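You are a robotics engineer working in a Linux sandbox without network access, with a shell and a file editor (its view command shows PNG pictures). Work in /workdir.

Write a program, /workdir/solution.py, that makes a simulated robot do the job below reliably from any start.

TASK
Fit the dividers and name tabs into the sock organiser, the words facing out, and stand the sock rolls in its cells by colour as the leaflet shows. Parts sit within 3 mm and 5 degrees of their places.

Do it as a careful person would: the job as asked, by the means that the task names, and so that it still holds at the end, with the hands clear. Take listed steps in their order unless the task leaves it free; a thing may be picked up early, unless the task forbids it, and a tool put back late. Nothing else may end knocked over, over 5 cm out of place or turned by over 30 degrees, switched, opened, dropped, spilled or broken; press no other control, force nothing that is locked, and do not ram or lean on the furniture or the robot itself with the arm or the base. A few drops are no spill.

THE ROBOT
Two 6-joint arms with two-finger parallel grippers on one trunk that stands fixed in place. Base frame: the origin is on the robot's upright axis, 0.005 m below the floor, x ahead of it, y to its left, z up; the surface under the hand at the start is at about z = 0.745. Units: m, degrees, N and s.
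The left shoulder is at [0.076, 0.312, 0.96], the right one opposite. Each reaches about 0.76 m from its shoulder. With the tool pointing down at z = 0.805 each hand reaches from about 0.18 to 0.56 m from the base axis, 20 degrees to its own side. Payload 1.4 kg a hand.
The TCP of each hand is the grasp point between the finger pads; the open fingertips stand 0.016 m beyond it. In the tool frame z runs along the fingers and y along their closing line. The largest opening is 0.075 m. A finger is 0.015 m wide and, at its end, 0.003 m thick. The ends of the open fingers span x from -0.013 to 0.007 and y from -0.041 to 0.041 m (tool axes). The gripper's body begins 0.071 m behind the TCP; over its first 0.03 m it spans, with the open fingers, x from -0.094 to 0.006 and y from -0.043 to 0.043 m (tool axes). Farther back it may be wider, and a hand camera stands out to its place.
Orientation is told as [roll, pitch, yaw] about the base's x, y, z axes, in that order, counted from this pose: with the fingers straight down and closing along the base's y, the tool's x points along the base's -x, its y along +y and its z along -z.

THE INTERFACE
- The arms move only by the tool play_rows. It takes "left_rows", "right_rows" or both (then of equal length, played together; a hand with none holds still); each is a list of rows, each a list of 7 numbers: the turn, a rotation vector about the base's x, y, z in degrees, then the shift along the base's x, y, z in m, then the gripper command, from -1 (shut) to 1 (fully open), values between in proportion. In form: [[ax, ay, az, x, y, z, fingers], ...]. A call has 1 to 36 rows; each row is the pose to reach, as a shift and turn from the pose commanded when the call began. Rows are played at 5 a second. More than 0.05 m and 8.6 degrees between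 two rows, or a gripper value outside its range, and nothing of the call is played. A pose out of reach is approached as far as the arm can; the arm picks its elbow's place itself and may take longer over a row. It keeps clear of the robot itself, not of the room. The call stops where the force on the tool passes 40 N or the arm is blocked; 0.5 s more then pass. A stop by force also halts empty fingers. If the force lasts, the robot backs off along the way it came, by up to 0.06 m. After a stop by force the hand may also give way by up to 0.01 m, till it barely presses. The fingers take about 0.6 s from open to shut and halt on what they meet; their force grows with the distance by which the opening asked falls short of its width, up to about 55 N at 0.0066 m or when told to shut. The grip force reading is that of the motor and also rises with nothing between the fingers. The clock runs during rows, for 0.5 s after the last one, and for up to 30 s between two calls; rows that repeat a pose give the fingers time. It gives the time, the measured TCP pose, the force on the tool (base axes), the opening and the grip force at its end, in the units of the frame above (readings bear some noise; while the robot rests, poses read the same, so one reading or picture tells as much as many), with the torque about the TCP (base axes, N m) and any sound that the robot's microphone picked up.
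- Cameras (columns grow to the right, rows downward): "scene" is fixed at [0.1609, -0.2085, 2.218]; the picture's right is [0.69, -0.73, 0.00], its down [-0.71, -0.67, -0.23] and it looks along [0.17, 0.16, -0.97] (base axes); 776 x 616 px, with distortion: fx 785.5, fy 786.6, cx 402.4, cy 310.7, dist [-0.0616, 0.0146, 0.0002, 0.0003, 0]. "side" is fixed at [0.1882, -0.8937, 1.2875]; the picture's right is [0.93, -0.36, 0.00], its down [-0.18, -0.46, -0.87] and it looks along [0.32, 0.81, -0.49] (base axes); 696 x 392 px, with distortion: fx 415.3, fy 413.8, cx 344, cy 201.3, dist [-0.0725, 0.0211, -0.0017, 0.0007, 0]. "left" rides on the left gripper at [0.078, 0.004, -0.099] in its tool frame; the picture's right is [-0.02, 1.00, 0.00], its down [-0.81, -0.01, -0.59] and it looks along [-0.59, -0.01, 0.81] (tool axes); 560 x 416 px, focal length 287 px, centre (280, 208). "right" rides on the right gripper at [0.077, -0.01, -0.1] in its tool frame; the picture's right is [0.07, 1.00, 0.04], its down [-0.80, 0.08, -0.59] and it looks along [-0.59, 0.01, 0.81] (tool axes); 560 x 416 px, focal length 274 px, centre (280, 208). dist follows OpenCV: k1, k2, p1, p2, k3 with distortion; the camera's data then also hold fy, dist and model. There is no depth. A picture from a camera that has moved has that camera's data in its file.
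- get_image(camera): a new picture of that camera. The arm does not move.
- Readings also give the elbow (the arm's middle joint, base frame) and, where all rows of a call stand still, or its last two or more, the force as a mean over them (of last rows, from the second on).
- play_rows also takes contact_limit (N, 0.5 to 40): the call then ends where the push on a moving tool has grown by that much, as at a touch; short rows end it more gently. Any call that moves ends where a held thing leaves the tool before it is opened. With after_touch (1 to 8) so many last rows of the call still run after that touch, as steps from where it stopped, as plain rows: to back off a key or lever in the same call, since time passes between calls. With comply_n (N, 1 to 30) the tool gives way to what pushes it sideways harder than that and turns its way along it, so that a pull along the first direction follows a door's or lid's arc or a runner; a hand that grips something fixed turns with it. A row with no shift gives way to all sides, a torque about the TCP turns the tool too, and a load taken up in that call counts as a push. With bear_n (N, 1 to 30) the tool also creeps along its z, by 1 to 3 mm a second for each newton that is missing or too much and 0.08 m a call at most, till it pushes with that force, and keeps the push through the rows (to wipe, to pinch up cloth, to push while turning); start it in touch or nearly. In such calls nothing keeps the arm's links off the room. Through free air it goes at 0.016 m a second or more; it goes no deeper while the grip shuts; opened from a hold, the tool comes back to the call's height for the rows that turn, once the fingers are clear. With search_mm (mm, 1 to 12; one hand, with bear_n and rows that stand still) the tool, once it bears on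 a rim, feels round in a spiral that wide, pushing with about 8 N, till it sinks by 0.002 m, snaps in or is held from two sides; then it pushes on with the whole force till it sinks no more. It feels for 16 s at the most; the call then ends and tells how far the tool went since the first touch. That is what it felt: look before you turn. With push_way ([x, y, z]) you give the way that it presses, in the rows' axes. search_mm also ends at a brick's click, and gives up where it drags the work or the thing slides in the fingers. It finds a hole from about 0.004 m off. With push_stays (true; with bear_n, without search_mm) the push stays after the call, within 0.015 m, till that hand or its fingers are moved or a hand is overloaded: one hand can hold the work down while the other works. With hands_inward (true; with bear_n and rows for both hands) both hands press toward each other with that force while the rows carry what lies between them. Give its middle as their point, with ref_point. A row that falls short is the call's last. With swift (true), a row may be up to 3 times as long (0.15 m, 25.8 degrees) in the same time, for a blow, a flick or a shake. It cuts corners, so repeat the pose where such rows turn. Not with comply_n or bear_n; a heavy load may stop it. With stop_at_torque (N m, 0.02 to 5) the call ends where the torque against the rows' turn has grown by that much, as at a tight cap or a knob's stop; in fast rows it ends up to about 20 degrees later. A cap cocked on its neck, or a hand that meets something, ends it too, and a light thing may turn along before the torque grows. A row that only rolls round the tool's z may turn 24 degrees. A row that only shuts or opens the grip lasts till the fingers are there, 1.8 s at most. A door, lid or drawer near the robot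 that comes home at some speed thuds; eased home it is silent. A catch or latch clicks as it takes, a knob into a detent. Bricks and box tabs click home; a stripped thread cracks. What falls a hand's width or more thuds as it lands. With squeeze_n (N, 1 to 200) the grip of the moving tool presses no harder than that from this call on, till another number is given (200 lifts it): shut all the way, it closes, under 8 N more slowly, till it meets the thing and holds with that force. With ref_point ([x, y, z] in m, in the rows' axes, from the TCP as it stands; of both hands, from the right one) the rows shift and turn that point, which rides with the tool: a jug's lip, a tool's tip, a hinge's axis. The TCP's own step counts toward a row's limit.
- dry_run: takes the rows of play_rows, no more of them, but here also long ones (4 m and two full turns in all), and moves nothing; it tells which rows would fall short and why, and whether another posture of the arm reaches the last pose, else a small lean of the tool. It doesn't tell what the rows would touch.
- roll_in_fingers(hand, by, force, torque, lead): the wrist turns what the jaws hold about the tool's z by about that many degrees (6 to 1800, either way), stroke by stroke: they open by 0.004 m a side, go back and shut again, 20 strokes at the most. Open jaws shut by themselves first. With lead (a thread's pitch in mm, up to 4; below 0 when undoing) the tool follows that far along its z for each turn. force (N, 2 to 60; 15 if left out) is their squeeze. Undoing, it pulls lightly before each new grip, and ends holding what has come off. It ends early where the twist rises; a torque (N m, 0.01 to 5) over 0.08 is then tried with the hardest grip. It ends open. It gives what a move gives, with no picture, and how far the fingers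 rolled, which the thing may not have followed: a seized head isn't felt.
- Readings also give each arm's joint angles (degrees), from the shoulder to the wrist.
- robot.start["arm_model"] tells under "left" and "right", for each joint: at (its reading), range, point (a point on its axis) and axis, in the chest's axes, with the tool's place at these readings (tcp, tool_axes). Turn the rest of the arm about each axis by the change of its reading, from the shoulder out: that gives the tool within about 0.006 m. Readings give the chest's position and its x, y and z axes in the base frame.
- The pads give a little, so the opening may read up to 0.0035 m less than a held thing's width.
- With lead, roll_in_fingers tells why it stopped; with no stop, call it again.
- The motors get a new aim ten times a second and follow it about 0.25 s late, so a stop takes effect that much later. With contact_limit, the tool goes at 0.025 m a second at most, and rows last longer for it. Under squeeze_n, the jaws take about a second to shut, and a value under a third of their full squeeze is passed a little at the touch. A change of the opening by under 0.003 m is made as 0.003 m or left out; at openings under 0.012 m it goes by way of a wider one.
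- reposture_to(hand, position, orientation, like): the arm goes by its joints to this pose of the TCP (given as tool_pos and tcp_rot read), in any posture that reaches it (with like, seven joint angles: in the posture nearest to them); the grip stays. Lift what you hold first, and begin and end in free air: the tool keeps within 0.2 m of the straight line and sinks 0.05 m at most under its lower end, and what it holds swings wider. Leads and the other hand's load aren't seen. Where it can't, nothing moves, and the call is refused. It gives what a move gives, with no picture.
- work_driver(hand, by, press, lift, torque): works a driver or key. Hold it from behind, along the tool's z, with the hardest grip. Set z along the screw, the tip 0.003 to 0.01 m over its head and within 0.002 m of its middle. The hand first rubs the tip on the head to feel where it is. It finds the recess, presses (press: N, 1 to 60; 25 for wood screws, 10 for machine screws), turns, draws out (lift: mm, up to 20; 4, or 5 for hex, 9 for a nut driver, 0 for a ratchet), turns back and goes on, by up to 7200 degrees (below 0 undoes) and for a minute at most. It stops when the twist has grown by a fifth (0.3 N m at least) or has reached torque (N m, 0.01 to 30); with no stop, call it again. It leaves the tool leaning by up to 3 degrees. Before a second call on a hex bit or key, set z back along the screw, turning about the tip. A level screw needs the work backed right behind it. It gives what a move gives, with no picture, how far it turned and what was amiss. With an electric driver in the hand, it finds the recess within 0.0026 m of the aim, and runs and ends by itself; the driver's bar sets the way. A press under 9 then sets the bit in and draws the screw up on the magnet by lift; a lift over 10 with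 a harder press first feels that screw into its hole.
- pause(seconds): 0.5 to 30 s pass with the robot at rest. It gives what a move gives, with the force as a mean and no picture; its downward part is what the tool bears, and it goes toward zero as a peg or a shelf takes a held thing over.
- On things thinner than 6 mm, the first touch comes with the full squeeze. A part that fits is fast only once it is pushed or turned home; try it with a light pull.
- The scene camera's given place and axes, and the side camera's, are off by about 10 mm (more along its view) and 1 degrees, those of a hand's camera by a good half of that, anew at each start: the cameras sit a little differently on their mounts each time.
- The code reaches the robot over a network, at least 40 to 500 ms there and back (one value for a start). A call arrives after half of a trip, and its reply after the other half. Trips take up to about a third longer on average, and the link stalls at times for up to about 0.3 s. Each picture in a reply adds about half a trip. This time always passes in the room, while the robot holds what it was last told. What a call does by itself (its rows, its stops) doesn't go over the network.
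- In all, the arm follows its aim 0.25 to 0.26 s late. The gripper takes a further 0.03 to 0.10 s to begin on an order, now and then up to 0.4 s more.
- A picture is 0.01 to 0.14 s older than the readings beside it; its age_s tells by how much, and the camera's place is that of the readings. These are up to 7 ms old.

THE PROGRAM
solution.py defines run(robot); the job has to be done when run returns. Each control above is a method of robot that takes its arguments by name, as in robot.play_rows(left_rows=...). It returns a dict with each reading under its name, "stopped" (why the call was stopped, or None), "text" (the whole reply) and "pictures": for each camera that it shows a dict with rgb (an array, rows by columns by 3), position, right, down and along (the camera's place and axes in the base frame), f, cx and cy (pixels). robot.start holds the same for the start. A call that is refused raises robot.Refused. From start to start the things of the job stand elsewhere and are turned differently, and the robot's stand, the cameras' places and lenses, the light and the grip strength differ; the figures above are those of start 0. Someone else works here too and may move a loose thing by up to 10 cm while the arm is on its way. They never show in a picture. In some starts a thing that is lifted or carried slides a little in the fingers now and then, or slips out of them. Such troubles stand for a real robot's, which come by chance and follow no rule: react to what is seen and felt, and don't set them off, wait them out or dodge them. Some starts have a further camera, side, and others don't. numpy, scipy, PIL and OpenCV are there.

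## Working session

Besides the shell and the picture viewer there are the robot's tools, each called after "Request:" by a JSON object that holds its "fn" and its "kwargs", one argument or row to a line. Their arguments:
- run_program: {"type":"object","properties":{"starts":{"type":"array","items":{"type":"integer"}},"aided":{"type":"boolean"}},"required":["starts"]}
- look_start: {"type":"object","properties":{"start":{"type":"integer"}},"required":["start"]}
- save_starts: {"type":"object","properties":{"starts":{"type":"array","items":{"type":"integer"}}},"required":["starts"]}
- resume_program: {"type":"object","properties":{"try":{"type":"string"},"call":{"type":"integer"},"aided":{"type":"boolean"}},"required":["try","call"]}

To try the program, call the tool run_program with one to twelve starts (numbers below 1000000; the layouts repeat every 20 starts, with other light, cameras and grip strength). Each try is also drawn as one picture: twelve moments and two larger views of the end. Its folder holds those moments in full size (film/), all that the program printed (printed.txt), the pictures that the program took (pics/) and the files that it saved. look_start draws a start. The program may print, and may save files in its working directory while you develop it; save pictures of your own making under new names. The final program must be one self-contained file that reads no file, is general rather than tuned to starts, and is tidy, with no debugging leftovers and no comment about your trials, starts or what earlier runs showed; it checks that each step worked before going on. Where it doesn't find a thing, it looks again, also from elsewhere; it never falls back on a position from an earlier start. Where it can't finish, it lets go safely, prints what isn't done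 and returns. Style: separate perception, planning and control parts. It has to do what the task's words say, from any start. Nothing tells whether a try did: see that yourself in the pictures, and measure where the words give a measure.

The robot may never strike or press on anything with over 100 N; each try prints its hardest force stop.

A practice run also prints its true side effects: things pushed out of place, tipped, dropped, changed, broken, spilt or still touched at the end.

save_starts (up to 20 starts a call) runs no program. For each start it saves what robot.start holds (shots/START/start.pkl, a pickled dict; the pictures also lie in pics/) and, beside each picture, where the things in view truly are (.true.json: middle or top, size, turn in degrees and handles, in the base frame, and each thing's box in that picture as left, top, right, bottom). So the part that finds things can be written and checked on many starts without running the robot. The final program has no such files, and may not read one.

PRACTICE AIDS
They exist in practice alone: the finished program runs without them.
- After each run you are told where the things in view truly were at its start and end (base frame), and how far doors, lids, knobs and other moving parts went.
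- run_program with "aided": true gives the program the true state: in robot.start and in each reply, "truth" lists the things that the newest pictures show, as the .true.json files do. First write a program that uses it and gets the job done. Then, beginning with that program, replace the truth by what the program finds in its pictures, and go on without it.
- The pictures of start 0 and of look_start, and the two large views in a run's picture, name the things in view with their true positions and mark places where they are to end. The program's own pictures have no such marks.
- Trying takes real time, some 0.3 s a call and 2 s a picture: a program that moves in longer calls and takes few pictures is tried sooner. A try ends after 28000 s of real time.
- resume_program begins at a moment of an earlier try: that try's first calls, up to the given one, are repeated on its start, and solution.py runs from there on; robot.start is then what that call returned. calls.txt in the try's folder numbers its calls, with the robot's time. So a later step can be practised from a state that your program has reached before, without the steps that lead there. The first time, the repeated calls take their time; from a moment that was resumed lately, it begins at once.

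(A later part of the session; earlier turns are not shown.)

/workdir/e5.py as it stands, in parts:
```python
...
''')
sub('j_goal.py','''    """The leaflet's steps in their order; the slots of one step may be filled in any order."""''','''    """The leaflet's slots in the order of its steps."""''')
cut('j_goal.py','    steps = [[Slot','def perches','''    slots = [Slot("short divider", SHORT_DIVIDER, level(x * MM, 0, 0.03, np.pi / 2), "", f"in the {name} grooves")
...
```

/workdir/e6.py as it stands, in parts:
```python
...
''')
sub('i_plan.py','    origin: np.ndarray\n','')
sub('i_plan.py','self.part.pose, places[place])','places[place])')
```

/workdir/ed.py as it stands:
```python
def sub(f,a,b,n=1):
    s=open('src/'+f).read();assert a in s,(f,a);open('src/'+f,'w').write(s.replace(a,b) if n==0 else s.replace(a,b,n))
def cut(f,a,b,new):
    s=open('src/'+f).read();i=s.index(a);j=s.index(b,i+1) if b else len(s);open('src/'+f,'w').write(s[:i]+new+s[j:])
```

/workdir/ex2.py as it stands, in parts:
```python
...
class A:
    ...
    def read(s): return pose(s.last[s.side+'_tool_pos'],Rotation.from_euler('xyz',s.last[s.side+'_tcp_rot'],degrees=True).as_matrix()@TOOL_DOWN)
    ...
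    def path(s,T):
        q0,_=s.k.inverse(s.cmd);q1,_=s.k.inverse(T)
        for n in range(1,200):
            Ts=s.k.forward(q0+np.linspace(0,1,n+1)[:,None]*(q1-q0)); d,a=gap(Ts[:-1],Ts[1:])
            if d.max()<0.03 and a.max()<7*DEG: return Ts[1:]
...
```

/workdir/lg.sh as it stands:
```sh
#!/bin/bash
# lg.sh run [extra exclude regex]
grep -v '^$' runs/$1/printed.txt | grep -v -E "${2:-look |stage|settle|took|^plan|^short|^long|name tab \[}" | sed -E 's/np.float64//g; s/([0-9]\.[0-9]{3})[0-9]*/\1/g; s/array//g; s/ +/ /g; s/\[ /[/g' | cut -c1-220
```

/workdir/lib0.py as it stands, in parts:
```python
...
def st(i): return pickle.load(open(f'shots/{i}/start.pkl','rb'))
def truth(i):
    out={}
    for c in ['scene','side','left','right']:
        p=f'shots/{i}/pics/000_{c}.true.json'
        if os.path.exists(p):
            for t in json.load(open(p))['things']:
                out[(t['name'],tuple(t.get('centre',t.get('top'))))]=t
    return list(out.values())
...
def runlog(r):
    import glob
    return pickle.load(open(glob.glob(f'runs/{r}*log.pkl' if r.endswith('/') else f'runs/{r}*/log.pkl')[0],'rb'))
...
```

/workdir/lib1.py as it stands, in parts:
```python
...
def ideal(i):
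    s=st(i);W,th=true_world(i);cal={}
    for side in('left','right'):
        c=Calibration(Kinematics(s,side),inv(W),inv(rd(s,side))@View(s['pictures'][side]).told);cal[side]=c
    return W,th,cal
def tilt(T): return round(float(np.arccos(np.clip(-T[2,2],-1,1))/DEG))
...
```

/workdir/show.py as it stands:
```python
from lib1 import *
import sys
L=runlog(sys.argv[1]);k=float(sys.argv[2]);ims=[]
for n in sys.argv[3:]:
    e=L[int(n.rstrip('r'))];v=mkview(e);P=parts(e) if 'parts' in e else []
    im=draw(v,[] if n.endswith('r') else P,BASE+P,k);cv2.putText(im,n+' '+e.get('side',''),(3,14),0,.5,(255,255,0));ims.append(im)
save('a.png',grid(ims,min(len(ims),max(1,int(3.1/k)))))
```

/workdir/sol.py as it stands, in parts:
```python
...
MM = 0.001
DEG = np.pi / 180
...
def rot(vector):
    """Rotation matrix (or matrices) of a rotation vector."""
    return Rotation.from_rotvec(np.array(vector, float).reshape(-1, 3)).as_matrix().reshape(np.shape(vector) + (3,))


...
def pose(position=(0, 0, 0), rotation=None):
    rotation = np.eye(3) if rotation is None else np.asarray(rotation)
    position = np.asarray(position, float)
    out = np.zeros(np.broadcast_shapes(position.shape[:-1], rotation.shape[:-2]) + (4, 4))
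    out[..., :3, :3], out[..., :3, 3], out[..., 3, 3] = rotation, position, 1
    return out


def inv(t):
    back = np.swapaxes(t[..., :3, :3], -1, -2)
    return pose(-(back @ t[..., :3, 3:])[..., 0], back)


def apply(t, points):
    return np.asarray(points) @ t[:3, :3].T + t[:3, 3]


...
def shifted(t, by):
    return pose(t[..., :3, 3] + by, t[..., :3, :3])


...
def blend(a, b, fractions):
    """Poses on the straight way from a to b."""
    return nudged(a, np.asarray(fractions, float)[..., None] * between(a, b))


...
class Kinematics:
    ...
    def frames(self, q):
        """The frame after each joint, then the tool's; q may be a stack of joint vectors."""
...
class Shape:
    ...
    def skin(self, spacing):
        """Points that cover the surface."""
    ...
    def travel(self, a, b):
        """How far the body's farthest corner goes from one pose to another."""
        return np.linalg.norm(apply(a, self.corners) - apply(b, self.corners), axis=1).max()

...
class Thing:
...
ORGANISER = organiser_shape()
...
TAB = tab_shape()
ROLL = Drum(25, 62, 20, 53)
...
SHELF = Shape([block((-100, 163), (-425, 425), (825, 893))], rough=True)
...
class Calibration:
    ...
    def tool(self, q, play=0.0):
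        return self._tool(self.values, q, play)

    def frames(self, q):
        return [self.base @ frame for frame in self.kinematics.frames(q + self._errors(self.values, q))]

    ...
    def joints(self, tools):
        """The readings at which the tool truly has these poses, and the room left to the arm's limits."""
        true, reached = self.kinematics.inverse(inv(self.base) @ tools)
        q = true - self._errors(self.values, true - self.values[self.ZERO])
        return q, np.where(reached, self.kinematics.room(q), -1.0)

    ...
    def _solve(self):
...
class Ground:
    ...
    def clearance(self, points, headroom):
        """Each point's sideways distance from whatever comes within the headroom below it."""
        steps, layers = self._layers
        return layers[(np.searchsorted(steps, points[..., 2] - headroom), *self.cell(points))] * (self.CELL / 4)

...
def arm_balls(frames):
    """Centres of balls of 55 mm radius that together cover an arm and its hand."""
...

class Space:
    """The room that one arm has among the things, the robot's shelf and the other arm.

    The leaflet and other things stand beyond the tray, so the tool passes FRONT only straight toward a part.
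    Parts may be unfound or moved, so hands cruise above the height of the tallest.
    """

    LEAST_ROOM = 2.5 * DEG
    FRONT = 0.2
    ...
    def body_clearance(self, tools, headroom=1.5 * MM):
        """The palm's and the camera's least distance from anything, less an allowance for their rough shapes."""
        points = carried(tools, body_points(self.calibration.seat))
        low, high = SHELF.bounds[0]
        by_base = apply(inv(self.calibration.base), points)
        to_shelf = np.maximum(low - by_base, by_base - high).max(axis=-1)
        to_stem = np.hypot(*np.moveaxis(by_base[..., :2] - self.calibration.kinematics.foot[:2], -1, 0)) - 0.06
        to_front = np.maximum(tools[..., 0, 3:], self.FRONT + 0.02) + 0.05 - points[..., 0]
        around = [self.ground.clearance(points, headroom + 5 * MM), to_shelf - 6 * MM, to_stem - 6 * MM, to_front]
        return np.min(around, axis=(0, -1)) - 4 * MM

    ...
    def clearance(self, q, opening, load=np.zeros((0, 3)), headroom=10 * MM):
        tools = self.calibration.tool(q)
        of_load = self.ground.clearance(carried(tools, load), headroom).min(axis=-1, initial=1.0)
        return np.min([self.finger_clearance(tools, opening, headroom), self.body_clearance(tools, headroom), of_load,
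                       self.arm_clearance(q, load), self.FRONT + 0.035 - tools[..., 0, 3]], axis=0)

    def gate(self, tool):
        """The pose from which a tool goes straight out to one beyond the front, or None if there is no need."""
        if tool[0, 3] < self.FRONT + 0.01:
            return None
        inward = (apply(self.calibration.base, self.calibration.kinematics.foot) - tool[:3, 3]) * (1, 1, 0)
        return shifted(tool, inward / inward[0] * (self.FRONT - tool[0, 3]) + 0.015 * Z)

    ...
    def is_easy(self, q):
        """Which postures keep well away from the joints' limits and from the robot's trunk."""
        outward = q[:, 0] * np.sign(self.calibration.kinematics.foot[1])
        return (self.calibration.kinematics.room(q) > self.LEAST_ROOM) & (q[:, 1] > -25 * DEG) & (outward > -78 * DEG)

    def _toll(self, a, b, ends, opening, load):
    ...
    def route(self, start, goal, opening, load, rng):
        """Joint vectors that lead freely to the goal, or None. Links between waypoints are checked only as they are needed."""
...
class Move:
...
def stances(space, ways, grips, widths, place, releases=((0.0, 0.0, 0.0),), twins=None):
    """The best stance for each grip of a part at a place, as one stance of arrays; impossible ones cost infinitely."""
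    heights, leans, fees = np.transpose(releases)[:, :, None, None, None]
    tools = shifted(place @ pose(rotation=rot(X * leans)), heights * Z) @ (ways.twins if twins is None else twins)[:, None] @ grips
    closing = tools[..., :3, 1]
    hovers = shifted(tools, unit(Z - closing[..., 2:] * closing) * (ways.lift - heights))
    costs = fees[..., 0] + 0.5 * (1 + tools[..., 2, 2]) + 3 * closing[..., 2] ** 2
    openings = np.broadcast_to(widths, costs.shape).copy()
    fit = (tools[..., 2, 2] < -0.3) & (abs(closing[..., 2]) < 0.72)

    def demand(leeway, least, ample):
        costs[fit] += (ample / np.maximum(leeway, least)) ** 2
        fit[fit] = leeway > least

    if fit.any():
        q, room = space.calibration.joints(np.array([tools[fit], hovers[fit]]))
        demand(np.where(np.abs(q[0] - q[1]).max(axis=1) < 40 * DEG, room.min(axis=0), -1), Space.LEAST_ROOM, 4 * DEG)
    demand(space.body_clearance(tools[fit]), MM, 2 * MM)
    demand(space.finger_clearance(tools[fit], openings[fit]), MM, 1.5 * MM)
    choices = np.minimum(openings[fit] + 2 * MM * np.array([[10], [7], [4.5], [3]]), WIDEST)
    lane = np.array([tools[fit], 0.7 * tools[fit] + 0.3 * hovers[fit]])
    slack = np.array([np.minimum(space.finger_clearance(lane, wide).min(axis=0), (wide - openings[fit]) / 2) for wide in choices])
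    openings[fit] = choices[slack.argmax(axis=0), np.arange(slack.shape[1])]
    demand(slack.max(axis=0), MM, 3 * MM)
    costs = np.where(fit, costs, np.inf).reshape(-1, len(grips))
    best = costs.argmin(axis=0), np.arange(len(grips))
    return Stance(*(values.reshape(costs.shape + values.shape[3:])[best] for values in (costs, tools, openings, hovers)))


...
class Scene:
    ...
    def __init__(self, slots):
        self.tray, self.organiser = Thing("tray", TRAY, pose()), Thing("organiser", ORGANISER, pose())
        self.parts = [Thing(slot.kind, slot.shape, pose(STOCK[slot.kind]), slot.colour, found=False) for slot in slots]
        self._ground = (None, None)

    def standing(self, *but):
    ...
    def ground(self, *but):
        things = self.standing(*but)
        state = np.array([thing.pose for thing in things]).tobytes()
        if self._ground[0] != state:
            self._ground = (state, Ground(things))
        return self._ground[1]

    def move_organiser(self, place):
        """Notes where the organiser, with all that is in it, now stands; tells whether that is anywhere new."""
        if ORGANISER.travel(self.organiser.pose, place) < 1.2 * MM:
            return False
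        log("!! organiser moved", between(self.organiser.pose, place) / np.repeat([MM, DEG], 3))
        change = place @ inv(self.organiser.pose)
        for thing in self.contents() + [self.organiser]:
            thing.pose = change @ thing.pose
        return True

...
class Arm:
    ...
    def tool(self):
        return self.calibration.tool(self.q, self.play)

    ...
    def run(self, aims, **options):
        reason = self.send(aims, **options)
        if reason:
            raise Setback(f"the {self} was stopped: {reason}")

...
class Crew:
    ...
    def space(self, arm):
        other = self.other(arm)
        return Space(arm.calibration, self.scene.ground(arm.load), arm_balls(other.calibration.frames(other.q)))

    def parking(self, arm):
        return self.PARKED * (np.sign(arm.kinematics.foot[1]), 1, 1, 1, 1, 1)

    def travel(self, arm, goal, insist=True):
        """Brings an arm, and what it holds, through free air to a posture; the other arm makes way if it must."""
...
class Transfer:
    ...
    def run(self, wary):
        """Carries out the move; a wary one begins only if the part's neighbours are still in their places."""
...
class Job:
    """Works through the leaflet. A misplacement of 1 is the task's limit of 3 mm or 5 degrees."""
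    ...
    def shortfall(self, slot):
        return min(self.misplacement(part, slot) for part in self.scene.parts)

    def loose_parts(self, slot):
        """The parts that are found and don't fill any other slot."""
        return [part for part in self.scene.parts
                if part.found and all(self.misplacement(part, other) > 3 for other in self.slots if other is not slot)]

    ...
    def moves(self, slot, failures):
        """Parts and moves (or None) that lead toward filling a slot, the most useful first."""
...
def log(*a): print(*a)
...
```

View /workdir/runs/017_start17/film.png

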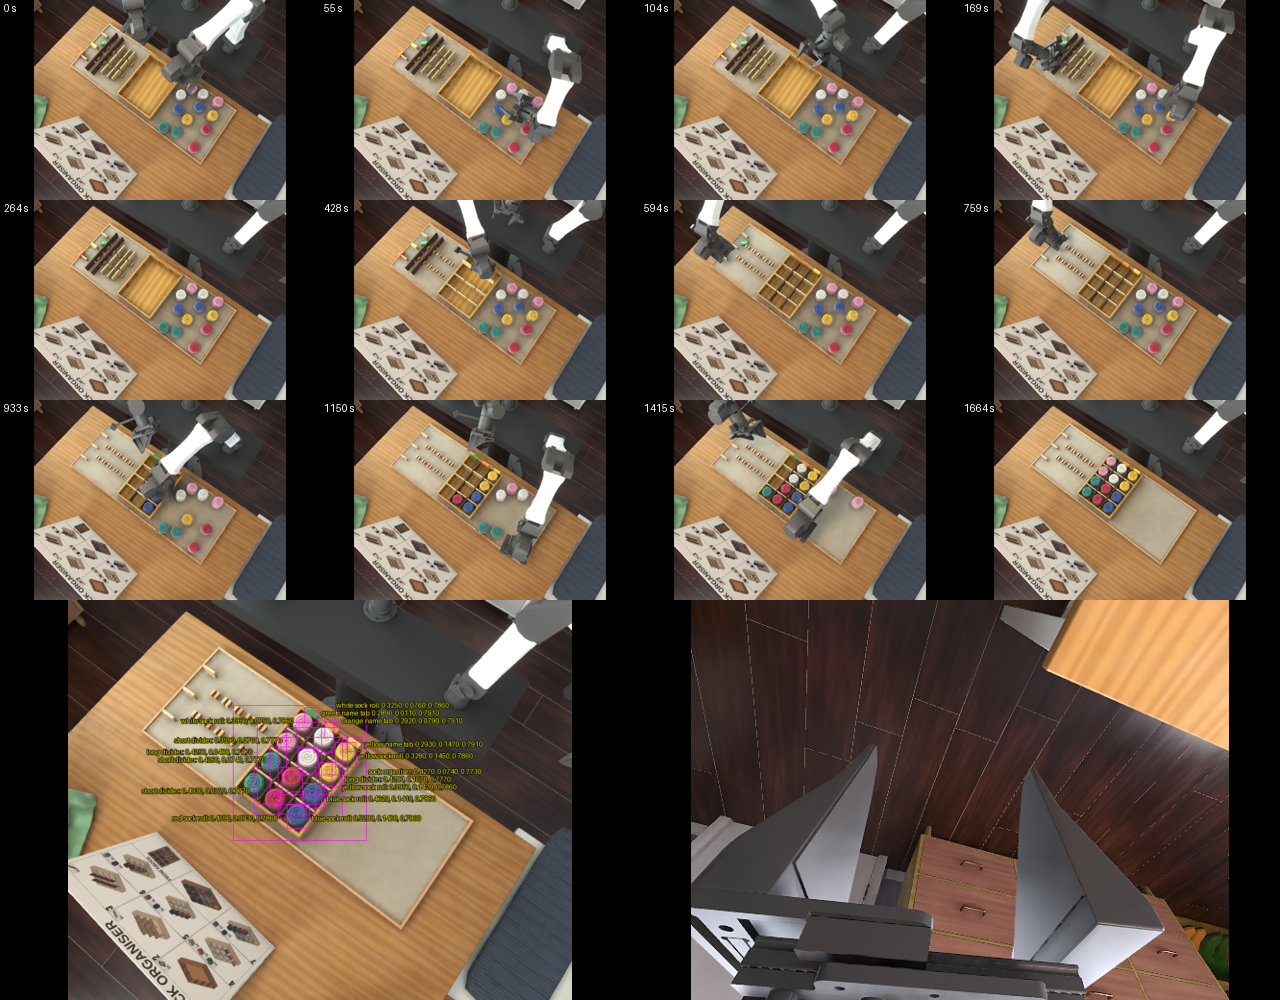

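```bash
cd /workdir && ls -la --time-style=full-iso runs/017_start17/ runs/017_start2 | grep -E "printed|film.png"; ls runs/017_start17/pics | wc -l; ./lg.sh 017_start2 'look |lead|pinned|again|track|stage|settle|leave|load|shut|inspect|tints' | cut -c1-150 | sed -n 15,130p
```

```text
-rw-r--r--  1 agent agent  1635287 1970-01-01 00:00:00.000000000 +0000 film.png
-rw-r--r--  1 agent agent    75413 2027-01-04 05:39:50.854785350 +0000 printed.txt
-rw-r--r--  1 agent agent   1436519 1970-01-01 00:00:00.000000000 +0000 film.png
-rw-r--r--  1 agent agent    175664 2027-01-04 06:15:54.766876620 +0000 printed.txt
464
!! organiser moved [-0.22 -0.73 -0. 0. 0. -0.16]
Setback: the organiser has shifted.
== long divider in the left grooves t 379.4 108.0 cpu 65
plan long divider 1.82 floor 1.39 right hand [-0. -291. 22.] [-0. 33. 30.] costs [0.55 0.67] open [14. 25.] tilt [29. 29.] drop 0
 placed True [0.21 0.04 -0.06 -0.29 0.06 -0.04]
== long divider in the right grooves t 384.7 22.35 cpu 69
plan long divider 0.9 floor 1.15 right hand [-3. -314. 22.] [-0. -34. 30.] costs [0.17 0.23] open [25. 25.] tilt [29. 29.] drop 0
!! organiser moved [0.15 1.15 -0. 0. -0. 0.06]
 placed True [0.14 0.12 0.01 -0.19 -0.11 0.05]
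== yellow name tab before the left column t 424.3 160.81 cpu 73
plan yellow name tab 7.41 floor 1.7 right hand [-39. -404. 10.] [-110. -325. 7.] costs [0.26 0.14] open [50. 56.] tilt [7. 0.] drop 0
!! organiser moved [-1.47 0.89 0. -0. -0. 0.15]
 placed True [2.19 -0.63 0.6 0.31 1.94 0.47]
== yellow name tab before the left column t 498.8 131.67 cpu 85
plan yellow name tab 3.56 floor 1.53 right hand [-108. -324. 8.] [-137. 68. 44.] costs [0.3 1.61] open [50. 56.] tilt [34. 55.] drop 6
 placed True [0.03 -0.24 -0.67 -0.14 0.44 0.04]
Setback: there is no free way for the right hand.
== yellow name tab before the left column t 534.2 132.05 cpu 89
plan yellow name tab 5.71 floor 1.53 right hand [-110. -326. 8.] [-137. 68. 44.] costs [0.28 2.22] open [56. 56.] tilt [35. 55.] drop 9
!! None ["right hand out of reach, approached as far as the arm can: row 22 (row 22: the arm would meet the robot's body; short by 0.022 m and 0.0 deg
 [74. 46. -12. -49. -53. -73.]]
!! resync [-0.04 -0.01 -0.02 -0.02 0.03 0.12] t: 580.1
lef
 placed True [-0.19 -0.5 0.15 0.26 -0.05 0.04]
Setback: the right hand was stopped: it fell short.
== yellow name tab before the left column t 564.2 131.77 cpu 98
plan yellow name tab 8.22 floor 1.53 right hand [-110. -325. 8.] [-137. 68. 44.] costs [0.2 2.52] open [56. 56.] tilt [34. 55.] drop 9
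 placed True [-0.37 -0. -1.76 -0.28 0.39 0.05]
Setback: there is no free way for the right hand.
== yellow name tab before the left column t 621.6 132.36 cpu 107
plan yellow name tab 10.73 floor 1.53 right hand [-111. -327. 8.] [-137. 68. 44.] costs [0.23 2.43] open [56. 56.] tilt [35. 55.] drop 9
!! None ["right hand out of reach, approached as far as the arm can: row 26 (row 26: the arm would meet the robot's body; short by 0.024 m and 3.0 deg
 [74. 46. -12. -49. -53. -73.]]
!! resync [-0.12 0.03 -0.03 0.11 0.06 0.04] t: 668.5
lef
!! organiser moved [1.43 -0.68 -0. -0. -0. -0.16]
 placed True [-0.39 -0.07 -0.4 0.03 0.07 0.01]
Setback: the right hand was stopped: it fell short.
== yellow name tab before the left column t 648.7 132.35 cpu 117
plan yellow name tab 13.19 floor 1.53 right hand [-111. -327. 8.] [-136. 68. 44.] costs [0.61 2.39] open [45. 56.] tilt [35. 55.] drop 9
!! None ["right hand out of reach, approached as far as the arm can: row 31 (row 31: the arm would meet the robot's body; short by 0.022 m and 1.0 deg
 [73. 46. -13. -50. -53. -72.]]
!! resync [-0.02 -0.06 -0.08 0.07 0. 0.04] t: 717.7
lef
 placed True [-0.6 -0.02 -0.13 0.02 0.1 -0.01]
Setback: the right hand was stopped: it fell short.
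== yellow name tab before the left column t 699.5 132.39 cpu 125
plan yellow name tab 15.21 floor 1.53 right hand [-112. -327. 8.] [-136. 68. 44.] costs [0.2 1.73] open [56. 56.] tilt [34. 55.] drop 6
 placed True [-0.14 -0.06 -0.85 0.05 0.18 0. ]
Setback: there is no free way for the right hand.
== yellow name tab before the left column t 764.4 132.65 cpu 135
plan yellow name tab 17.64 floor 1.53 right hand [-112. -328. 8.] [-136. 68. 44.] costs [0.22 2.4 ] open [56. 56.] tilt [34. 55.] drop 9
!! None ["right hand out of reach, approached as far as the arm can: row 22 (row 22: the arm would meet the robot's body; short by 0.023 m and 0.0 deg
 [73. 46. -12. -50. -53. -72.]]
!! resync [-0.01 -0.06 -0.03 -0. 0.09 -0.04] t: 809.2
lef
 placed True [-0.79 -0.18 -0.96 -0.05 0. -0.01]
Setback: the right hand was stopped: it fell short.
== yellow name tab before the left column t 793.6 132.97 cpu 144
plan yellow name tab 19.3 floor 1.54 right hand [-113. -329. 8.] [-136. 68. 44.] costs [0.2 3.16] open [56. 56.] tilt [34. 55.] drop 9
 placed True [-0.5 0.06 -1.03 0. 0.11 0.03]
Setback: there is no free way for the right hand.
== yellow name tab before the left column t 857.1 133.29 cpu 153
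plan yellow name tab 21.9 floor 1.54 right hand [-113. -330. 8.] [-136. 68. 44.] costs [0.2 1.17] open [56. 56.] tilt [34. 55.] drop 3
 placed True [-0.76 -0.08 -0.71 0.06 0.07 -0. ]
Setback: there is no free way for the right hand.
== yellow name tab before the left column t 902.1 133.49 cpu 163
plan yellow name tab 24.03 floor 1.54 right hand [-114. -331. 8.] [-136. 68. 44.] costs [0.22 2.41] open [56. 56.] tilt [34. 55.] drop 9
!! None ["right hand out of reach, approached as far as the arm can: row 22 (row 22: the arm would meet the robot's body; short by 0.024 m and 0.0 deg
 [73. 46. -12. -50. -53. -72.]]
!! resync [-0.13 -0.05 0.06 0.15 0.08 -0.08] t: 949.0
lef
 placed True [-0.5 0.22 -0.31 -0.02 0.03 0. ]
Setback: the right hand was stopped: it fell short.
== yellow name tab before the left column t 931.2 133.58 cpu 173
plan yellow name tab 25.9 floor 1.54 right hand [-114. -331. 8.] [-136. 68. 44.] costs [0.2 3.16] open [56. 56.] tilt [34. 55.] drop 9
 placed True [0.48 -0. -1.35 -0.28 0.04 0.04]
Setback: there is no free way for the right hand.
== orange name tab before the middle column t 994.0 161.09 cpu 183
plan orange name tab 8.21 floor 1.87 right hand [56. -442. 8.] [-85. -390. 17.] costs [0.67 2.24] open [50. 56.] tilt [43. 34.] drop 6
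 placed True [0.52 0.15 0.2 0.27 -0.1 0.47]
== orange name tab before the middle column t 1030.8 131.4 cpu 192
plan orange name tab 1.22 floor 1.57 right hand [-85. -389. 18.] [-136. 1. 44.] costs [0.38 0.39] open [34.6 34.6] tilt [9. 10.] drop 0
 placed True [-0.3 0.46 0.24 0.24 -0.04 -0.96]
== green name tab before the right column t 1079.2 108.99 cpu 196
plan green name tab 8.14 floor 1.82 right hand [-136. -391. 7.] [-110. -270. 7.] costs [0.2 0.18] open [56. 56.] tilt [13. 15.] drop 0
!! organiser moved [0.98 0.75 -0. 0. -0. 0.11]
 placed True [-2.33 0.47 0.28 0.27 0.09 0.13]
== green name tab before the right column t 1128.7 69.43 cpu 207
plan green name tab 4.04 floor 1.55 right hand [-112. -270. 7.] [-135. -66. 44.] costs [0.23 2.37] open [56. 45.] tilt [34. 55.] drop 6
 placed True [0.01 0.37 -1.39 0.17 -0.57 0.03]
Setback: there is no free way for the right hand.
== green name tab before the right column t 1196.4 69.73 cpu 212
plan green name tab 6.71 floor 1.55 right hand [-112. -270. 6.] [-135. -66. 44.] costs [0.24 1.95] open [56. 42.] tilt [34. 55.] drop 3
 placed True [-0.76 -0.31 -0.79 1.05 -0.09 -0.89]
Setback: there is no free way for the right hand.
== green name tab before the right column t 1242.5 69.95 cpu 223
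plan green name tab 9.24 floor 1.63 right hand [-113. -271. 6.] [-135. -66. 44.] costs [0.21 3.08] open [56. 45.] tilt [33. 55.] drop 9
!! organiser moved [0. 0.9 0. -0. -0. 0.13]
 placed True [-0.67 -0.07 -1. 0.02 -0.17 0.02]
Setback: there is no free way for the right hand.
== green name tab before the right column t 1289.0 70.44 cpu 234
plan green name tab 11.79 floor 1.55 right hand [-114. -272. 6.] [-135. -65. 44.] costs [0.21 2.64] open [56. 56.] tilt [33. 55.] drop 9
 placed True [-0.62 0.05 -0.58 0.01 0.12 0. ]
Setback: there is no free way for the right hand.
== green name tab before the right column t 1333.2 70.61 cpu 244
plan green name tab 14.07 floor 1.55 right hand [-114. -273. 6.] [-135. -65. 44.] costs [0.22 1.49] open [56. 56.] tilt [33. 55.] drop 3
 placed True [-0.84 0.27 -0.47 1.26 -0.15 0.12]
Setback: there is no free way for the right hand.
== green name tab before the right column t 1379.4 70.69 cpu 255
plan green name tab 16.8 floor 1.63 right hand [-115. -273. 6.] [-135. -65. 44.] costs [0.19 2.64] open [56. 56.] tilt [31. 55.] drop 9
 placed True [-0.35 -1.49 -1.05 3.39 -0.69 -3.35]
Setback: there is no free way for the right hand.
== green name tab before the right column t 1428.3 70.97 cpu 266
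plan green name tab 17.79 floor 1.64 right hand [-116. -274. 7.] [0. -390. 17.] costs [0.25 1.58] open [56. 56.] tilt [33. 50.] drop 9
 placed True [-1.02 0.02 0.58 -0.43 -0.24 1.16]
```

```bash
cd /workdir && cat >> lib1.py <<'EOF'
class FakeRobot:
    class Refused(Exception): pass
    def __init__(s,i): s.start=st(i if os.path.exists(f'shots/{i}') else i%20)
def state(run,n,L=None):
    """a Job as it was at picture n"""
    import sol
    L=L or runlog(run+'/');i=int(run.split('start')[1]);job=Job(FakeRobot(i));sc=job.scene;e=L[n]
    sc.organiser.pose=e['org']
    free=list(sc.parts)
    for k,c,p in e['parts']:
        t=[t for t in free if (t.kind,t.colour)==(k,c)][0];free.remove(t);t.pose=p;t.found=True
    W,th,cal=ideal(i if os.path.exists(f'shots/{i}') else i%20)
    for arm in job.crew.arms:
        c=arm.calibration=cal[arm.side];arm.q=job.crew.parking(arm)
        for x in L[:n+1]:
            if x.get('side')==arm.side:
                arm.q=arm.aim=x['q'];arm.play=x['play'];arm.reply=dict(arm.reply,**{arm.side+'_width':x['opening']})
                if x['share']>.38 and x['count']>40: c.pictures.append((x['q'],x['play'],x['pose'],np.linalg.inv(x['cov']+c.SCATTER)))
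        c._solve();c._solve()
    return job
EOF
grep -n -A12 'plan green name tab 4.04' runs/017_start2/printed.txt | grep look | cut -c1-60; grep -n -A12 'plan yellow name tab 5.71' runs/017_start2/printed.txt | grep look | cut -c1-60
```

```text
790-      look 153 right 0.64 534 [  0.65 533.26   0.05   0.
798-      look 155 right 0.64 587 [  0.64 585.47   0.09   1.
340-      look 86 right 0.64 534 [  0.64 534.35   0.     0. 
```

```bash
cd /workdir && cat > t42.py <<'EOF'
from lib1 import *
L=runlog('017_start2/')
for n,k in((152,7),(85,5)):
    job=state('017_start2',n,L);part,m=next(job.moves(job.slots[k],[]));arm=m.arm;c=arm.calibration
    sp=Space(c,job.scene.ground(part));load=apply(inv(m.grip),TAB.skin(.008))
    for name,T in (('take hover',m.take.hover),('leave',m.leave.tool),('hover',shifted(m.leave.hover,.006*Z))):
        q,room=c.joints(T);print(name,q/DEG,room/DEG,'body',sp.body_clearance(T[None])/MM,sp.is_easy(q[None]),sp.clearance(q[None],.035,load)/MM)
    print([(f[:3,3]/MM).round() for f in c.kinematics.frames(q)],apply(inv(c.base)@T@c.seat,[0,0,0]))
    q0=c.joints(m.take.hover)[0]
    print([sp.route(q0,q,.035,load,job.crew.rng) is not None for _ in range(3)])
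EOF
python3 t42.py; python3 show.py 017_start2/ 1 153r 155r >/dev/null; cat runs/017_start2/printed.txt | grep -m1 "meet the robot"
```

```text
plan green name tab 4.05 floor 1.54 right hand [-110. -270.    7.] [-135.  -66.   44.] costs [0.24 2.38] open [56. 45.] tilt [34. 55.] drop 6
take hover [ 42.98  44.27   9.41 -24.58 -23.09  33.98] 22.581532802213825 body [91.62] [ True] [45.]
leave [ 69.55  27.61  34.21 -82.28 -52.01 -66.75] 35.99379026139768 body [2.4] [ True] [0.]
hover [ 69.46  20.51  31.48 -72.57 -51.97 -66.63] 35.905851257192154 body [-26.15] [ True] [-26.16]
[array([  60., -300.,  919.]), array([  67., -281.,  960.]), array([  99., -195., 1207.]), array([ 169.,   -9., 1051.]), array([178.,  15., 982.]), array([178.,  15., 982.]), array([288.,   7., 850.])] [0.17 0.01 0.84]
[False, False, False]
plan yellow name tab 3.46 floor 1.53 right hand [-110. -325.    7.] [-137.   68.   44.] costs [0.2  1.62] open [56. 56.] tilt [34. 55.] drop 6
take hover [ 36.68  37.88  21.57 -32.83 -25.88  40.17] 30.832702675343263 body [91.62] [ True] [91.62]
leave [ 74.48  50.39  -9.41 -55.63 -53.55 -74.29] 22.277408813843515 body [4.] [ True] [0.]
hover [ 74.42  45.99 -12.42 -48.33 -53.53 -74.19] 21.273349924577165 body [-19.13] [ True] [-19.14]
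[array([  60., -300.,  919.]), array([  65., -281.,  960.]), array([ 116.,  -98., 1143.]), array([ 180.,  131., 1058.]), array([185., 149., 986.]), array([185., 149., 986.]), array([296., 141., 855.])] [0.18 0.15 0.84]
[False, False, False]
!! None ["right hand out of reach, approached as far as the arm can: row 22 (row 22: the arm would meet the robot's body; short by 0.022 m and 0.0 degrees)"] [[ 37.  37.  16. -30. -26.  40.]
```

```bash
cd /workdir && cat t28.py; cat t26.py | head -30
```

```text
from lib1 import *
import sol,sys
sol.log=lambda *a:None
R=pickle.load(open('v/rolls.pkl','rb'));rng=np.random.default_rng(0);slots=sum(leaflet(),[]);w=handling(TAB)
for i in map(int,sys.argv[1:]):
    W,th,cal=ideal(i);th=th[:2]+[Thing('d',s.shape,s.pose) for s in slots[:5]]+[Thing('roll',ROLL,pose(p),c) for c,p in R[i]];t0=time.time();G=Ground(th);line=''
    for s,sg in zip(slots[5:8],(-1,1,-1)):
        part=Thing('tab',TAB,pose((rng.uniform(-.12,.12),-.465,.0013),rot(Z*rng.uniform(0,7))@rot(sg*X*np.pi/2)));txt='\n   '+('up ' if sg<0 else 'dn ')
        for _ in range(5):
            P=Planner(part,{a:Space(cal[a],G) for a in cal});m=P.move_to(s.pose,perches())
            if m is None: txt+=f'FAIL {P.can_take()}';break
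            k=np.flatnonzero((w.grips==m.grip).all((1,2)))[0];rel=mmdeg(between(m.place,m.leave.tool@inv(m.grip)))
            txt+=f"{m.arm[0]}{'A' if m.width>.02 else 'B'} {tilt(m.take.tool)}/{tilt(m.leave.tool)} {m.take.cost:.1f}+{w.weakness[k]:.1f}+{m.leave.cost:.1f} d{rel[2]:.0f},{-rel[3]:.0f} @{(m.place[:3,3]/MM).round().astype(int).tolist()}; ";part.pose=m.place
            if m.place is s.pose: break
        line+=txt
    print(i,W[:2,3],round(time.time()-t0),line,flush=True)
from lib1 import *
import sol,sys
sol.log=lambda *a:None
R=pickle.load(open('v/rolls.pkl','rb'));TP=pickle.load(open('v/tabposes.pkl','rb'));rng=np.random.default_rng(0)
for i in map(int,sys.argv[1:]):
    W,th,cal=ideal(i);th+=[Thing('roll',ROLL,pose(p),c) for c,p in R[i]];t0=time.time()
    for t in truth(i):
        if 'tab' in t['name']:
            c=t['name'].split()[0];p=apply(inv(W),t['centre'])
            th.append(Thing('tab',TAB,TP.get((i,c),pose(p,rot(Z*t['yaw']*DEG)@rot(-X*np.pi/2))),c))
    done=[];slots=sum(leaflet(),[]);line=''
    for k,s in enumerate(slots):
        m=None
        C=[t for t in th if t.shape is s.shape and t.colour==s.colour and t not in done]
        if not C: continue
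        for part in C:
            txt=''
            for _ in range(3):
                G=Ground([t for t in th if t is not part]);P=Planner(part,{a:Space(cal[a],G) for a in cal})
                m=P.move_to(s.pose,[o.pose for o in slots[k+1:] if o.shape is s.shape][-2:])
                if m is None: break
                txt+=f'{m.arm[0]}{tilt(m.take.tool)}/{tilt(m.leave.tool)}:{m.take.cost+m.leave.cost:.1f}'+('' if m.place is s.pose else '>');part.pose=m.place
                if m.place is s.pose: break
            if m: break
        line+=' '+(txt if m else f'FAIL({s.name},{P.can_take()},{part.pose[:3,3].round(2)})')+(' |' if k in(2,4,7) else '');part.pose=s.pose;done.append(part)
    print(i,W[:2,3],round(time.time()-t0),line,flush=True)
```

```bash
cd /workdir && cat > e7.py <<'EOF'
from ed import *
sub('i_plan.py','''        demand(np.where(np.abs(q[0] - q[1]).max(axis=1) < 40 * DEG, room.min(axis=0), -1), Space.LEAST_ROOM, 4 * DEG)
    demand(space.body_clearance(tools[fit]), MM, 2 * MM)
''','''        smooth = (np.abs(q[0] - q[1]).max(axis=1) < 40 * DEG) & space.is_easy(q[0])
        demand(np.where(smooth, room.min(axis=0), -1), Space.LEAST_ROOM, 4 * DEG)
    demand(space.body_clearance(tools[fit]), MM, 2 * MM)
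    demand(space.body_clearance(shifted(hovers[fit], 6 * MM * Z)), 3 * MM, 2 * MM)
''')
sub('h_space.py','''        return (self.calibration.kinematics.room(q) > self.LEAST_ROOM) & (q[:, 1] > -25 * DEG) & (outward > -78 * DEG)
''','''        over_shelf = np.all(to_shelf(arm_balls(kinematics.frames(q))[:, 6:13]) > 0.04, axis=1)
        return (kinematics.room(q) > self.LEAST_ROOM) & (q[:, 1] > -25 * DEG) & (outward > -78 * DEG) & over_shelf
''')
sub('h_space.py','''        outward = q[:, 0] * np.sign(self.calibration.kinematics.foot[1])
''','''        kinematics = self.calibration.kinematics
        outward = q[:, 0] * np.sign(kinematics.foot[1])
''')
sub('h_space.py','''        low, high = SHELF.bounds[0]
''','')
sub('h_space.py','''        to_shelf = np.maximum(low - by_base, by_base - high).max(axis=-1)
''','')
sub('h_space.py','to_shelf - 6 * MM','to_shelf(by_base) - 6 * MM')
sub('h_space.py','''class Space:''','''def to_shelf(points):
    """How far points in the base frame are from the shelf that carries the arms."""
    low, high = SHELF.bounds[0]
    return np.maximum(low - points, points - high).max(axis=-1)


class Space:''')
cut('j_goal.py','    def move_organiser','        log("!! organiser','''    def move_organiser(self, seen):
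        """Takes in a sighting of the organiser; tells whether it, with all that is in it, now counts as moved.

        A small shift has to be seen several times.
        """
        self._hunch = place = blend(self._hunch, seen, 1 if ORGANISER.travel(self._hunch, seen) > 3 * MM else 0.25)
        if ORGANISER.travel(self.organiser.pose, place) < 1.2 * MM:
            return False
''')
sub('j_goal.py','        self._ground = (None, None)\n','        self._ground, self._hunch = (None, None), self.organiser.pose\n')
EOF
python3 e7.py && python3 build.py && cat > t26.py <<'EOF'
from lib1 import *
import sol,sys
sol.log=lambda *a:None
R=pickle.load(open('v/rolls.pkl','rb'));TP=pickle.load(open('v/tabposes.pkl','rb'));rng=np.random.default_rng(0)
only=os.environ.get('ONLY')
for i in map(int,sys.argv[1:]):
    W,th,cal=ideal(i);th+=[Thing('sock roll',ROLL,pose(p),c) for c,p in R[i]];t0=time.time()
    for t in truth(i):
        if 'tab' in t['name']:
            c=t['name'].split()[0];p=apply(inv(W),t['centre'])
            th.append(Thing('name tab',TAB,TP.get((i,c),pose(p,rot(Z*t['yaw']*DEG)@rot(-X*np.pi/2))),c))
    job=Job(FakeRobot(i));job.scene.parts=th[2:];line=''
    for arm in job.crew.arms: arm.calibration=cal[arm.side];arm.q=job.crew.parking(arm)
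    for k,s in enumerate(job.slots):
        if only and k>7: break
        if only and k<5:
            [p for p in job.loose_parts(s) if p.shape is s.shape][0].pose=s.pose;continue
        txt=''
        for _ in range(5):
            part,m=next(((p,m) for p,m in job.moves(s,[]) if m),(None,None))
            if not m: txt+='FAIL';break
            sp=Space(m.arm.calibration,job.scene.ground(part));ends=[sp.calibration.joints(T if sp.gate(T) is None else sp.gate(T))[0] for T in(m.take.hover,shifted(m.leave.hover,.006*Z))]
            ok=sp.route(m.arm.q,ends[0],m.take.opening,np.zeros((0,3)),rng) is not None and sp.route(*ends,m.width,apply(inv(m.grip),part.shape.skin(.008)),rng) is not None
            part.pose=m.place;done=job.shortfall(s)<.1;c=m.take.cost+m.leave.cost
            txt+=f"{m.arm.side[0]}{tilt(m.take.tool)}/{tilt(m.leave.tool)}{f':{c:.1f}' if c>3 else ''}{'' if ok else ' NOROUTE'}"+(f"d{(m.leave.tool@inv(m.grip)-m.place)[2,3]/MM:.0f}" if s.shape is TAB else '')+('' if done else '>') if k in(5,6,7) or c>4 or not ok or not done or txt else m.arm.side[0]
            if done: break
        line+=' '+txt+(' |' if k in(4,7) else '')
    print(i,W[:2,3],round(time.time()-t0),line,flush=True)
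EOF
./par.sh t26.py "$(seq 0 9)" "$(seq 10 19)"
```

```text
0 [ 0.49 -0.01] 30  r r r r r | r0/0d0>r50/40d6 r35/55d9 r30/60d9 | l l l l l l l l l r l l
1 [ 0.36 -0.07] 37  r r r r r | FAIL FAIL r15/15d0>r50/40d6>r30/30d6 | l l l l r l l l r l l l
2 [0.44 0.07] 57  r r r r r | r7/0d0>r40/50d6>r20/20d0 r42/35d6>r0/0d0 r14/15d-0>r35/55d9>r0/0d0 | l l l l l l l l l l l l
3 [0.49 0.08] 26  l r r r r | FAIL r15/15d-0>r35/55d9 r40/50d6 | l l l l l l l l r l l FAIL
4 [0.4  0.09] 25  r r r r r | FAIL FAIL FAIL | l l l l l l l l l l l l
5 [ 0.51 -0.01] 38  r r r r r | r15/15d-0>r35/55d9 r0/0d0>r35/55d9 r15/15d-0>r35/55d9 | l l l l r l l l l l l l
6 [0.43 0.02] 47  r r r r r | r30/30d-0>r40/50d6>r10/10d0 FAIL r40/50d6>r0/0d0 | l l l l r l l l l l l l
7 [0.45 0.02] 53  r r r r r | FAIL r0/0d0>r35/55d6>r0/0d0 r0/0d-0>r35/55d6>r10/10d0 | l l l l l l l l l l l l
8 [0.45 0.06] 62  r r r r r | r0/0d0>r40/50d6>r20/20d0 r15/15d-0>r40/50d6>r10/10d0 r15/15d-0>r35/55d9>r0/0d0 | l l l l l l l l l FAIL l l
9 [0.45 0.03] 49  r r r r r | r15/15d-0>r35/55d6>r10/10d0 FAIL r15/15d-0>r35/55d6>r10/10d0 | l l l l l l l l FAIL FAIL l FAIL
10 [0.41 0.1 ] 63  r r r r r | r27/15d-0>r40/50d6>r20/20d0 FAIL r1/0d0>r35/55d6>r0/0d0 | l l l l l l l l l l l l
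11 [0.52 0.02] 28  r r r r r | r35/55d9 FAIL r40/50d6 | l l l l l l l l l10/10>r50/50 l l l
12 [0.43 0.08] 55  r r r r r | r0/0d0>r35/55d6>r20/20d0 r0/0d0>r35/55d6>r10/10d0 r35/55d9>r0/0d0 | l l l l l l l l l FAIL l l
13 [0.45 0.02] 37  r r r r r | r22/15d3 r0/30d3>r0/0d0 r28/45d6>r0/0d0 | l l l l l l l l r l l l
14 [ 0.42 -0.04] 56  r r r r r | r0/0d0>r35/55d6>r10/10d0 r35/55d6>r10/10d0 r30/30d-0>r35/55d6>r20/20d0 | l l l l l FAIL l l r l l FAIL
15 [0.43 0.02] 34  r r r r r | r3/0d3 r1/0d0 r40/50d6>r0/0d0 | l l l l l l l l l l l l
16 [ 0.39 -0.01] 45  r r r r r | r40/50d6>r0/0d0 r0/0d-0>r35/55d6>r10/10d0 FAIL | l l l l l l l l l l l l
17 [0.43 0.07] 33  r r r r r | r19/20d0 r8/0d3 r23/30d3>r0/0d0 | l l l l l l l l l l l l
18 [0.5  0.02] 30  r r r r r | r14/15d-0>r35/55d9 r13/15d3 r30/60d9 | l l l l l l l l r l l l
19 [0.48 0.06] 49  r r r r r | FAIL r45/45d-0>r35/55d6>r10/10d0 r30/30d-0>r35/55d6>r0/0d0 | l l l l l l l l l l l FAIL
```

```bash
cd /workdir && ./lg.sh 017_start17 'xxx' | awk '/^== yellow sock roll in row 4/{c++} c==1' | head -42 | cut -c1-170
```

```text
== yellow sock roll in row 4 of the left column t 985.9 22.24 cpu 153
plan yellow sock roll 1.52 floor 1.83 left hand [32. 254. 31.] [-100. 67. 39.] costs [0.12 0.26] open [70. 70.] tilt [1. 0.] drop 3
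 look 135 left 0.84 162 [0.84 161.58 0. 0. ] [0.42 -0.07 -0.05 -0. 0.06 0.02]
 track 0 52 0.66 [0.62 119.51] [0.34 0.14 0.1 1.27 -0.25 -0.01]
 track 1 47 0.68 [0.64 125.96] [0.34 -0.48 -0.45 -4.4 -0.16 4.46]
 settle 4 [1. 2.] [-0.6 0. -0.4]
 stage [2.1 -1.4] [-5.3, -1.0, 0.7]
 stage [0.5 -1. ] [-3.9, -0.4, -0.5]
 stage [0.8 -2.1] [-0.8, 0.2, 0.6]
 settle 1 [0.3 0.1] [-0.6 -0. -0.4]
 shut 0.05 17.3 [0.1 2.9]
 look 136 left 0.68 666 [0.77 318.07 0.61 347.77] [-0.23 -0.03 -0.36 -0.08 0.13 -0.02]
 look 137 right 0.62 226 [0.59 95.99 0.64 130.27] [-0.27 0.27 0.29 -0.13 -0.06 0.13]
 track 0 72 0.66 [0.63 133.69 0.54 33.19] [-0.03 -0.25 -0.34 0.29 0.19 -0.01]
 track 1 58 0.66 [0.63 133.36 0.54 33.19] [0.01 -0.22 -0.42 0.34 0.19 -0.04]
 load True [-0.09 0.18 0.68 -0.22 -0.12 0.1 ] 0.05
 leave [0.26 2.41 70. 3. ]
 settle 2 [1. -0.5] [-0.4 -0.1 0.1]
 look 138 left 0.66 646 [0.75 308.24 0.59 337.37] [-0.27 -0.14 0.01 -0.05 0.07 0.06]
 look 139 right 0.63 227 [0.59 96.08 0.66 130.71] [-0.26 0.23 0.31 -0.11 -0.04 0.13]
 track 0 68 0.67 [0.63 133.13 0.49 30.56] [-0.54 0.28 0.44 0.5 0.54 -0.02]
 track 1 55 0.66 [0.66 129.71 0.47 29.37] [-2.92 0.09 1.54 0.43 3.16 0.02]
 load True [0.54 -0.18 -0.46 -0.41 -0.49 0.02] 0.05
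 leave [0.26 0.9 70. 3. ]
 settle 2 [0.2 -0.2] [-0.7 -0.1 0. ]
 stage [0.5 -1.5] [-1.8, -0.8, 1.2]
 stage [0.3 -1.4] [0.5, -0.1, 0.6]
 stage [0.1 -0.2] [-0.1, 0.2, 1.6]
 stage [0.6 -0.9] [-0.8, -0.6, 1.8]
 stage [0.2 -1. ] [-2.2, -0.9, 1.5]
 stage [1.2 -0.5] [0.3, -1.7, 0.1]
 settle 1 [1.4 -0.4] [-0.2 -0.3 0.2]
 look 140 left 0.65 683 [0.76 291.78 0.59 390.87] [-0.39 -0.3 -0.23 0.06 0.05 -0.02]
 look 141 right 0.64 226 [0.58 92.45 0.68 133.16] [-0.22 0.15 0.26 -0.09 -0.03 0.12]
 track 0 62 0.66 [0.66 112.09 0.48 34.42] [-3.99 0.93 0.36 0.03 -1.07 -0.06]
 track 1 57 0.67 [0.69 119.75 0.48 35.33] [-3.5 0.92 0.55 0.08 -2.43 -0.3 ]
 placed True [-3.99 0.93 0.36 0.03 -1.07 -0.06]
```

```bash
cd /workdir && cat > t43.py <<'EOF'
import sys,re,numpy as np,glob
np.set_printoptions(precision=1,suppress=True,linewidth=170)
num=lambda s:np.array(re.findall(r'-?\d+\.?\d*(?:e[-+]\d+)?|inf',s),float)
kind=sys.argv[1];rows=[]
for f in sorted(sum([glob.glob(f'runs/{r}/printed.txt') for r in sys.argv[2:]],[])):
    for b in open(f).read().split('\n== ')[1:]:
        if kind not in b.split('\n')[0] or 'placed' not in b or 'Setback' in b: continue
        b=b[:b.index('\n',b.index('placed'))];g=lambda k:num([l for l in b.split('\n') if l.strip().startswith(k)][-1])
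        pl=g('plan');print(f.split('/')[1][4:],'at',pl[5:7],'tilt',pl[-2],'open/drop',g('leave')[2:],'shut',g('shut')[2:],'settle',g('settle')[1:3],'placed',g('placed'))
EOF
python3 t43.py roll '017_*'
```

```text
Traceback (most recent call last):
  File "/workdir/t43.py", line 8, in <module>
    b=b[:b.index('\n',b.index('placed'))];g=lambda k:num([l for l in b.split('\n') if l.strip().startswith(k)][-1])
         ~~~~~~~^^^^^^^^^^^^^^^^^^^^^^^^
ValueError: substring not found
```

```bash
cd /workdir && sed -i "s/b=b\[:b.index/b+='\\\\n';b=b[:b.index/" t43.py && python3 t43.py roll '017_*' | sed -E 's/ +/ /g; s/\[ /[/g'
```

```text
start17 at [100. 67.] tilt 20.0 open/drop [59. 3.] shut [1.3 -0.4] settle [0.7 0.9] placed [-1. 0.9 0.7 -0.4 -0.1 0. ]
start17 at [34. 67.] tilt 0.0 open/drop [56. 3.] shut [0.7 -2.3] settle [0.5 -0.9] placed [-0.2 -0.1 -0.4 -0.2 -0.6 0. ]
start17 at [-34. 67.] tilt 0.0 open/drop [70. 6.] shut [0.9 -2.2] settle [2. 1.2] placed [2.3 0.9 -0.3 -0.7 0.8 0.1]
start17 at [-34. 67.] tilt 0.0 open/drop [70. 3.] shut [0.7 -0.8] settle [0.4 -0.8] placed [-0.3 0.5 -0.3 -0.5 0.3 -0. ]
start17 at [-100. 67.] tilt 0.0 open/drop [70. 3.] shut [0.1 2.9] settle [1.4 -0.4] placed [-4. 0.9 0.4 0. -1.1 -0.1]
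start17 at [-100. 67.] tilt 0.0 open/drop [70. 3.] shut [0.6 -1.9] settle [0.8 -0.4] placed [-2.3 0.9 0.7 -0.1 -1. -0.1]
start17 at [100. 0.] tilt 39.0 open/drop [59. 9.] shut [0.8 -1.7] settle [0.4 0.1] placed [0. 1.2 0.1 0.1 -0.4 0. ]
start17 at [34. 0.] tilt 29.0 open/drop [64. 6.] shut [1.3 -0.7] settle [0.7 -0.4] placed [-0.9 0.6 0.2 0.7 1. -0.1]
start17 at [-34. 0.] tilt 0.0 open/drop [70. 3.] shut [0.3 2. ] settle [0.8 0.5] placed [1.8 0.9 0.5 -1.7 2.3 -1.3]
start17 at [-100. 0.] tilt 0.0 open/drop [70. 6.] shut [0.9 -2.3] settle [0.9 0.1] placed [-0.6 1.4 0.9 2.9 3.7 -0.2]
start17 at [-100. 0.] tilt 0.0 open/drop [70. 3.] shut [1. -0.4] settle [0.7 -0.1] placed [-0.4 -0.5 -0.2 0.1 0.2 0.1]
start17 at [100. -67.] tilt 30.0 open/drop [59. 3.] shut [0.5 -0.7] settle [0.9 -0.3] placed [-0.5 1.8 -0.7 -0.1 0.5 0.2]
start17 at [33. -66.] tilt 19.0 open/drop [64. 6.] shut [0.7 -0.1] settle [0.6 -1. ] placed [-1.6 -0.1 -0.2 0.4 0.1 0.1]
start17 at [-34. -66.] tilt 0.0 open/drop [70. 6.] shut [0.3 0.4] settle [0.2 0.3] placed [0.8 -1. 0. -0.1 1.1 -0. ]
start17 at [-100. -67.] tilt 60.0 open/drop [64. 6.] shut [0.4 -0.7] settle [0.9 -0.3] placed [-0.1 0.2 0.2 -0.1 0.4 -0.1]
start2 at [100. 67.] tilt 0.0 open/drop [70. 6.] shut [1.5 -2.4] settle [1.4 -0.7] placed [-0.2 -1.2 -0.8 -3.9 1.8 2.1]
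start2 at [100. 68.] tilt 30.0 open/drop [70. 0.] shut [0.7 -0.8] settle [1. -0.2] placed [-2.2 -0.4 0. 0.2 -0.5 -0. ]
start2 at [33. 68.] tilt 0.0 open/drop [70. 3.] shut [0.1 0.2] settle [0.8 -0.4] placed [-0.7 0.3 -0.1 -0.2 0.7 0.1]
start2 at [-34. 68.] tilt 0.0 open/drop [70. 9.] shut [1. -1.8] settle [0.3 -1. ] placed [-0.7 0.9 -0.5 -0.3 0.8 0. ]
start2 at [-101. 68.] tilt 0.0 open/drop [70. 9.] shut [1.1 -2.4] settle [0.5 -1.3] placed [-2.5 0.6 -0.1 0.4 3.3 -0.8]
start2 at [-101. 68.] tilt 0.0 open/drop [70. 0.] shut [0.5 -0.7] settle [0.1 -1. ] placed [0.4 -0. -0.4 -0.4 -0.4 -0. ]
start2 at [100. 1.] tilt 20.0 open/drop [70. 6.] shut [1.1 -1.6] settle [0.8 0.5] placed [-0.6 0.8 0.2 -0.3 -0.1 0.1]
start2 at [33. 1.] tilt 0.0 open/drop [70. 9.] shut [1.4 -2.5] settle [0.5 0.7] placed [-0.6 1.4 0.2 -0.5 -0.5 -0.1]
start2 at [-34. 1.] tilt 0.0 open/drop [64. 3.] shut [0.3 -0.7] settle [0.8 0.9] placed [-0.2 -0.1 0.3 -0. -0.5 -0. ]
start2 at [-101. 1.] tilt 39.0 open/drop [59. 0.] shut [1. 0.3] settle [0.8 0.5] placed [-0.7 0.5 -0.5 0.8 0.5 0.2]
start2 at [100. -66.] tilt 29.0 open/drop [64. 3.] shut [1.1 -1. ] settle [1. 0.5] placed [-1.3 1.9 -0.4 -0.1 -0.3 0. ]
start2 at [100. -66.] tilt 29.0 open/drop [59. 3.] shut [1.6 -1. ] settle [0.3 0.4] placed [-0.9 0.3 -0.5 -0.2 -0.4 0. ]
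start2 at [33. -66.] tilt 19.0 open/drop [59. 3.] shut [0.7 -0.3] settle [0.6 0.1] placed [0.3 0. -0. 0.7 0.3 0. ]
start2 at [-34. -66.] tilt 0.0 open/drop [70. 6.] shut [0.3 -2.3] settle [0.6 -1.1] placed [0.2 0.4 0.6 -0.1 -0.2 0. ]
start2 at [-101. -67.] tilt 19.0 open/drop [64. 3.] shut [0.6 -4. ] settle [0.7 -0.3] placed [0.1 1.2 -0.7 -0.1 -0.3 0. ]
start2 at [100. 67.] tilt 19.0 open/drop [70. 3.] shut [0.4 2. ] settle [1.3 0.7] placed [0.4 0.2 -0.5 0.4 -0.1 0.1]
```

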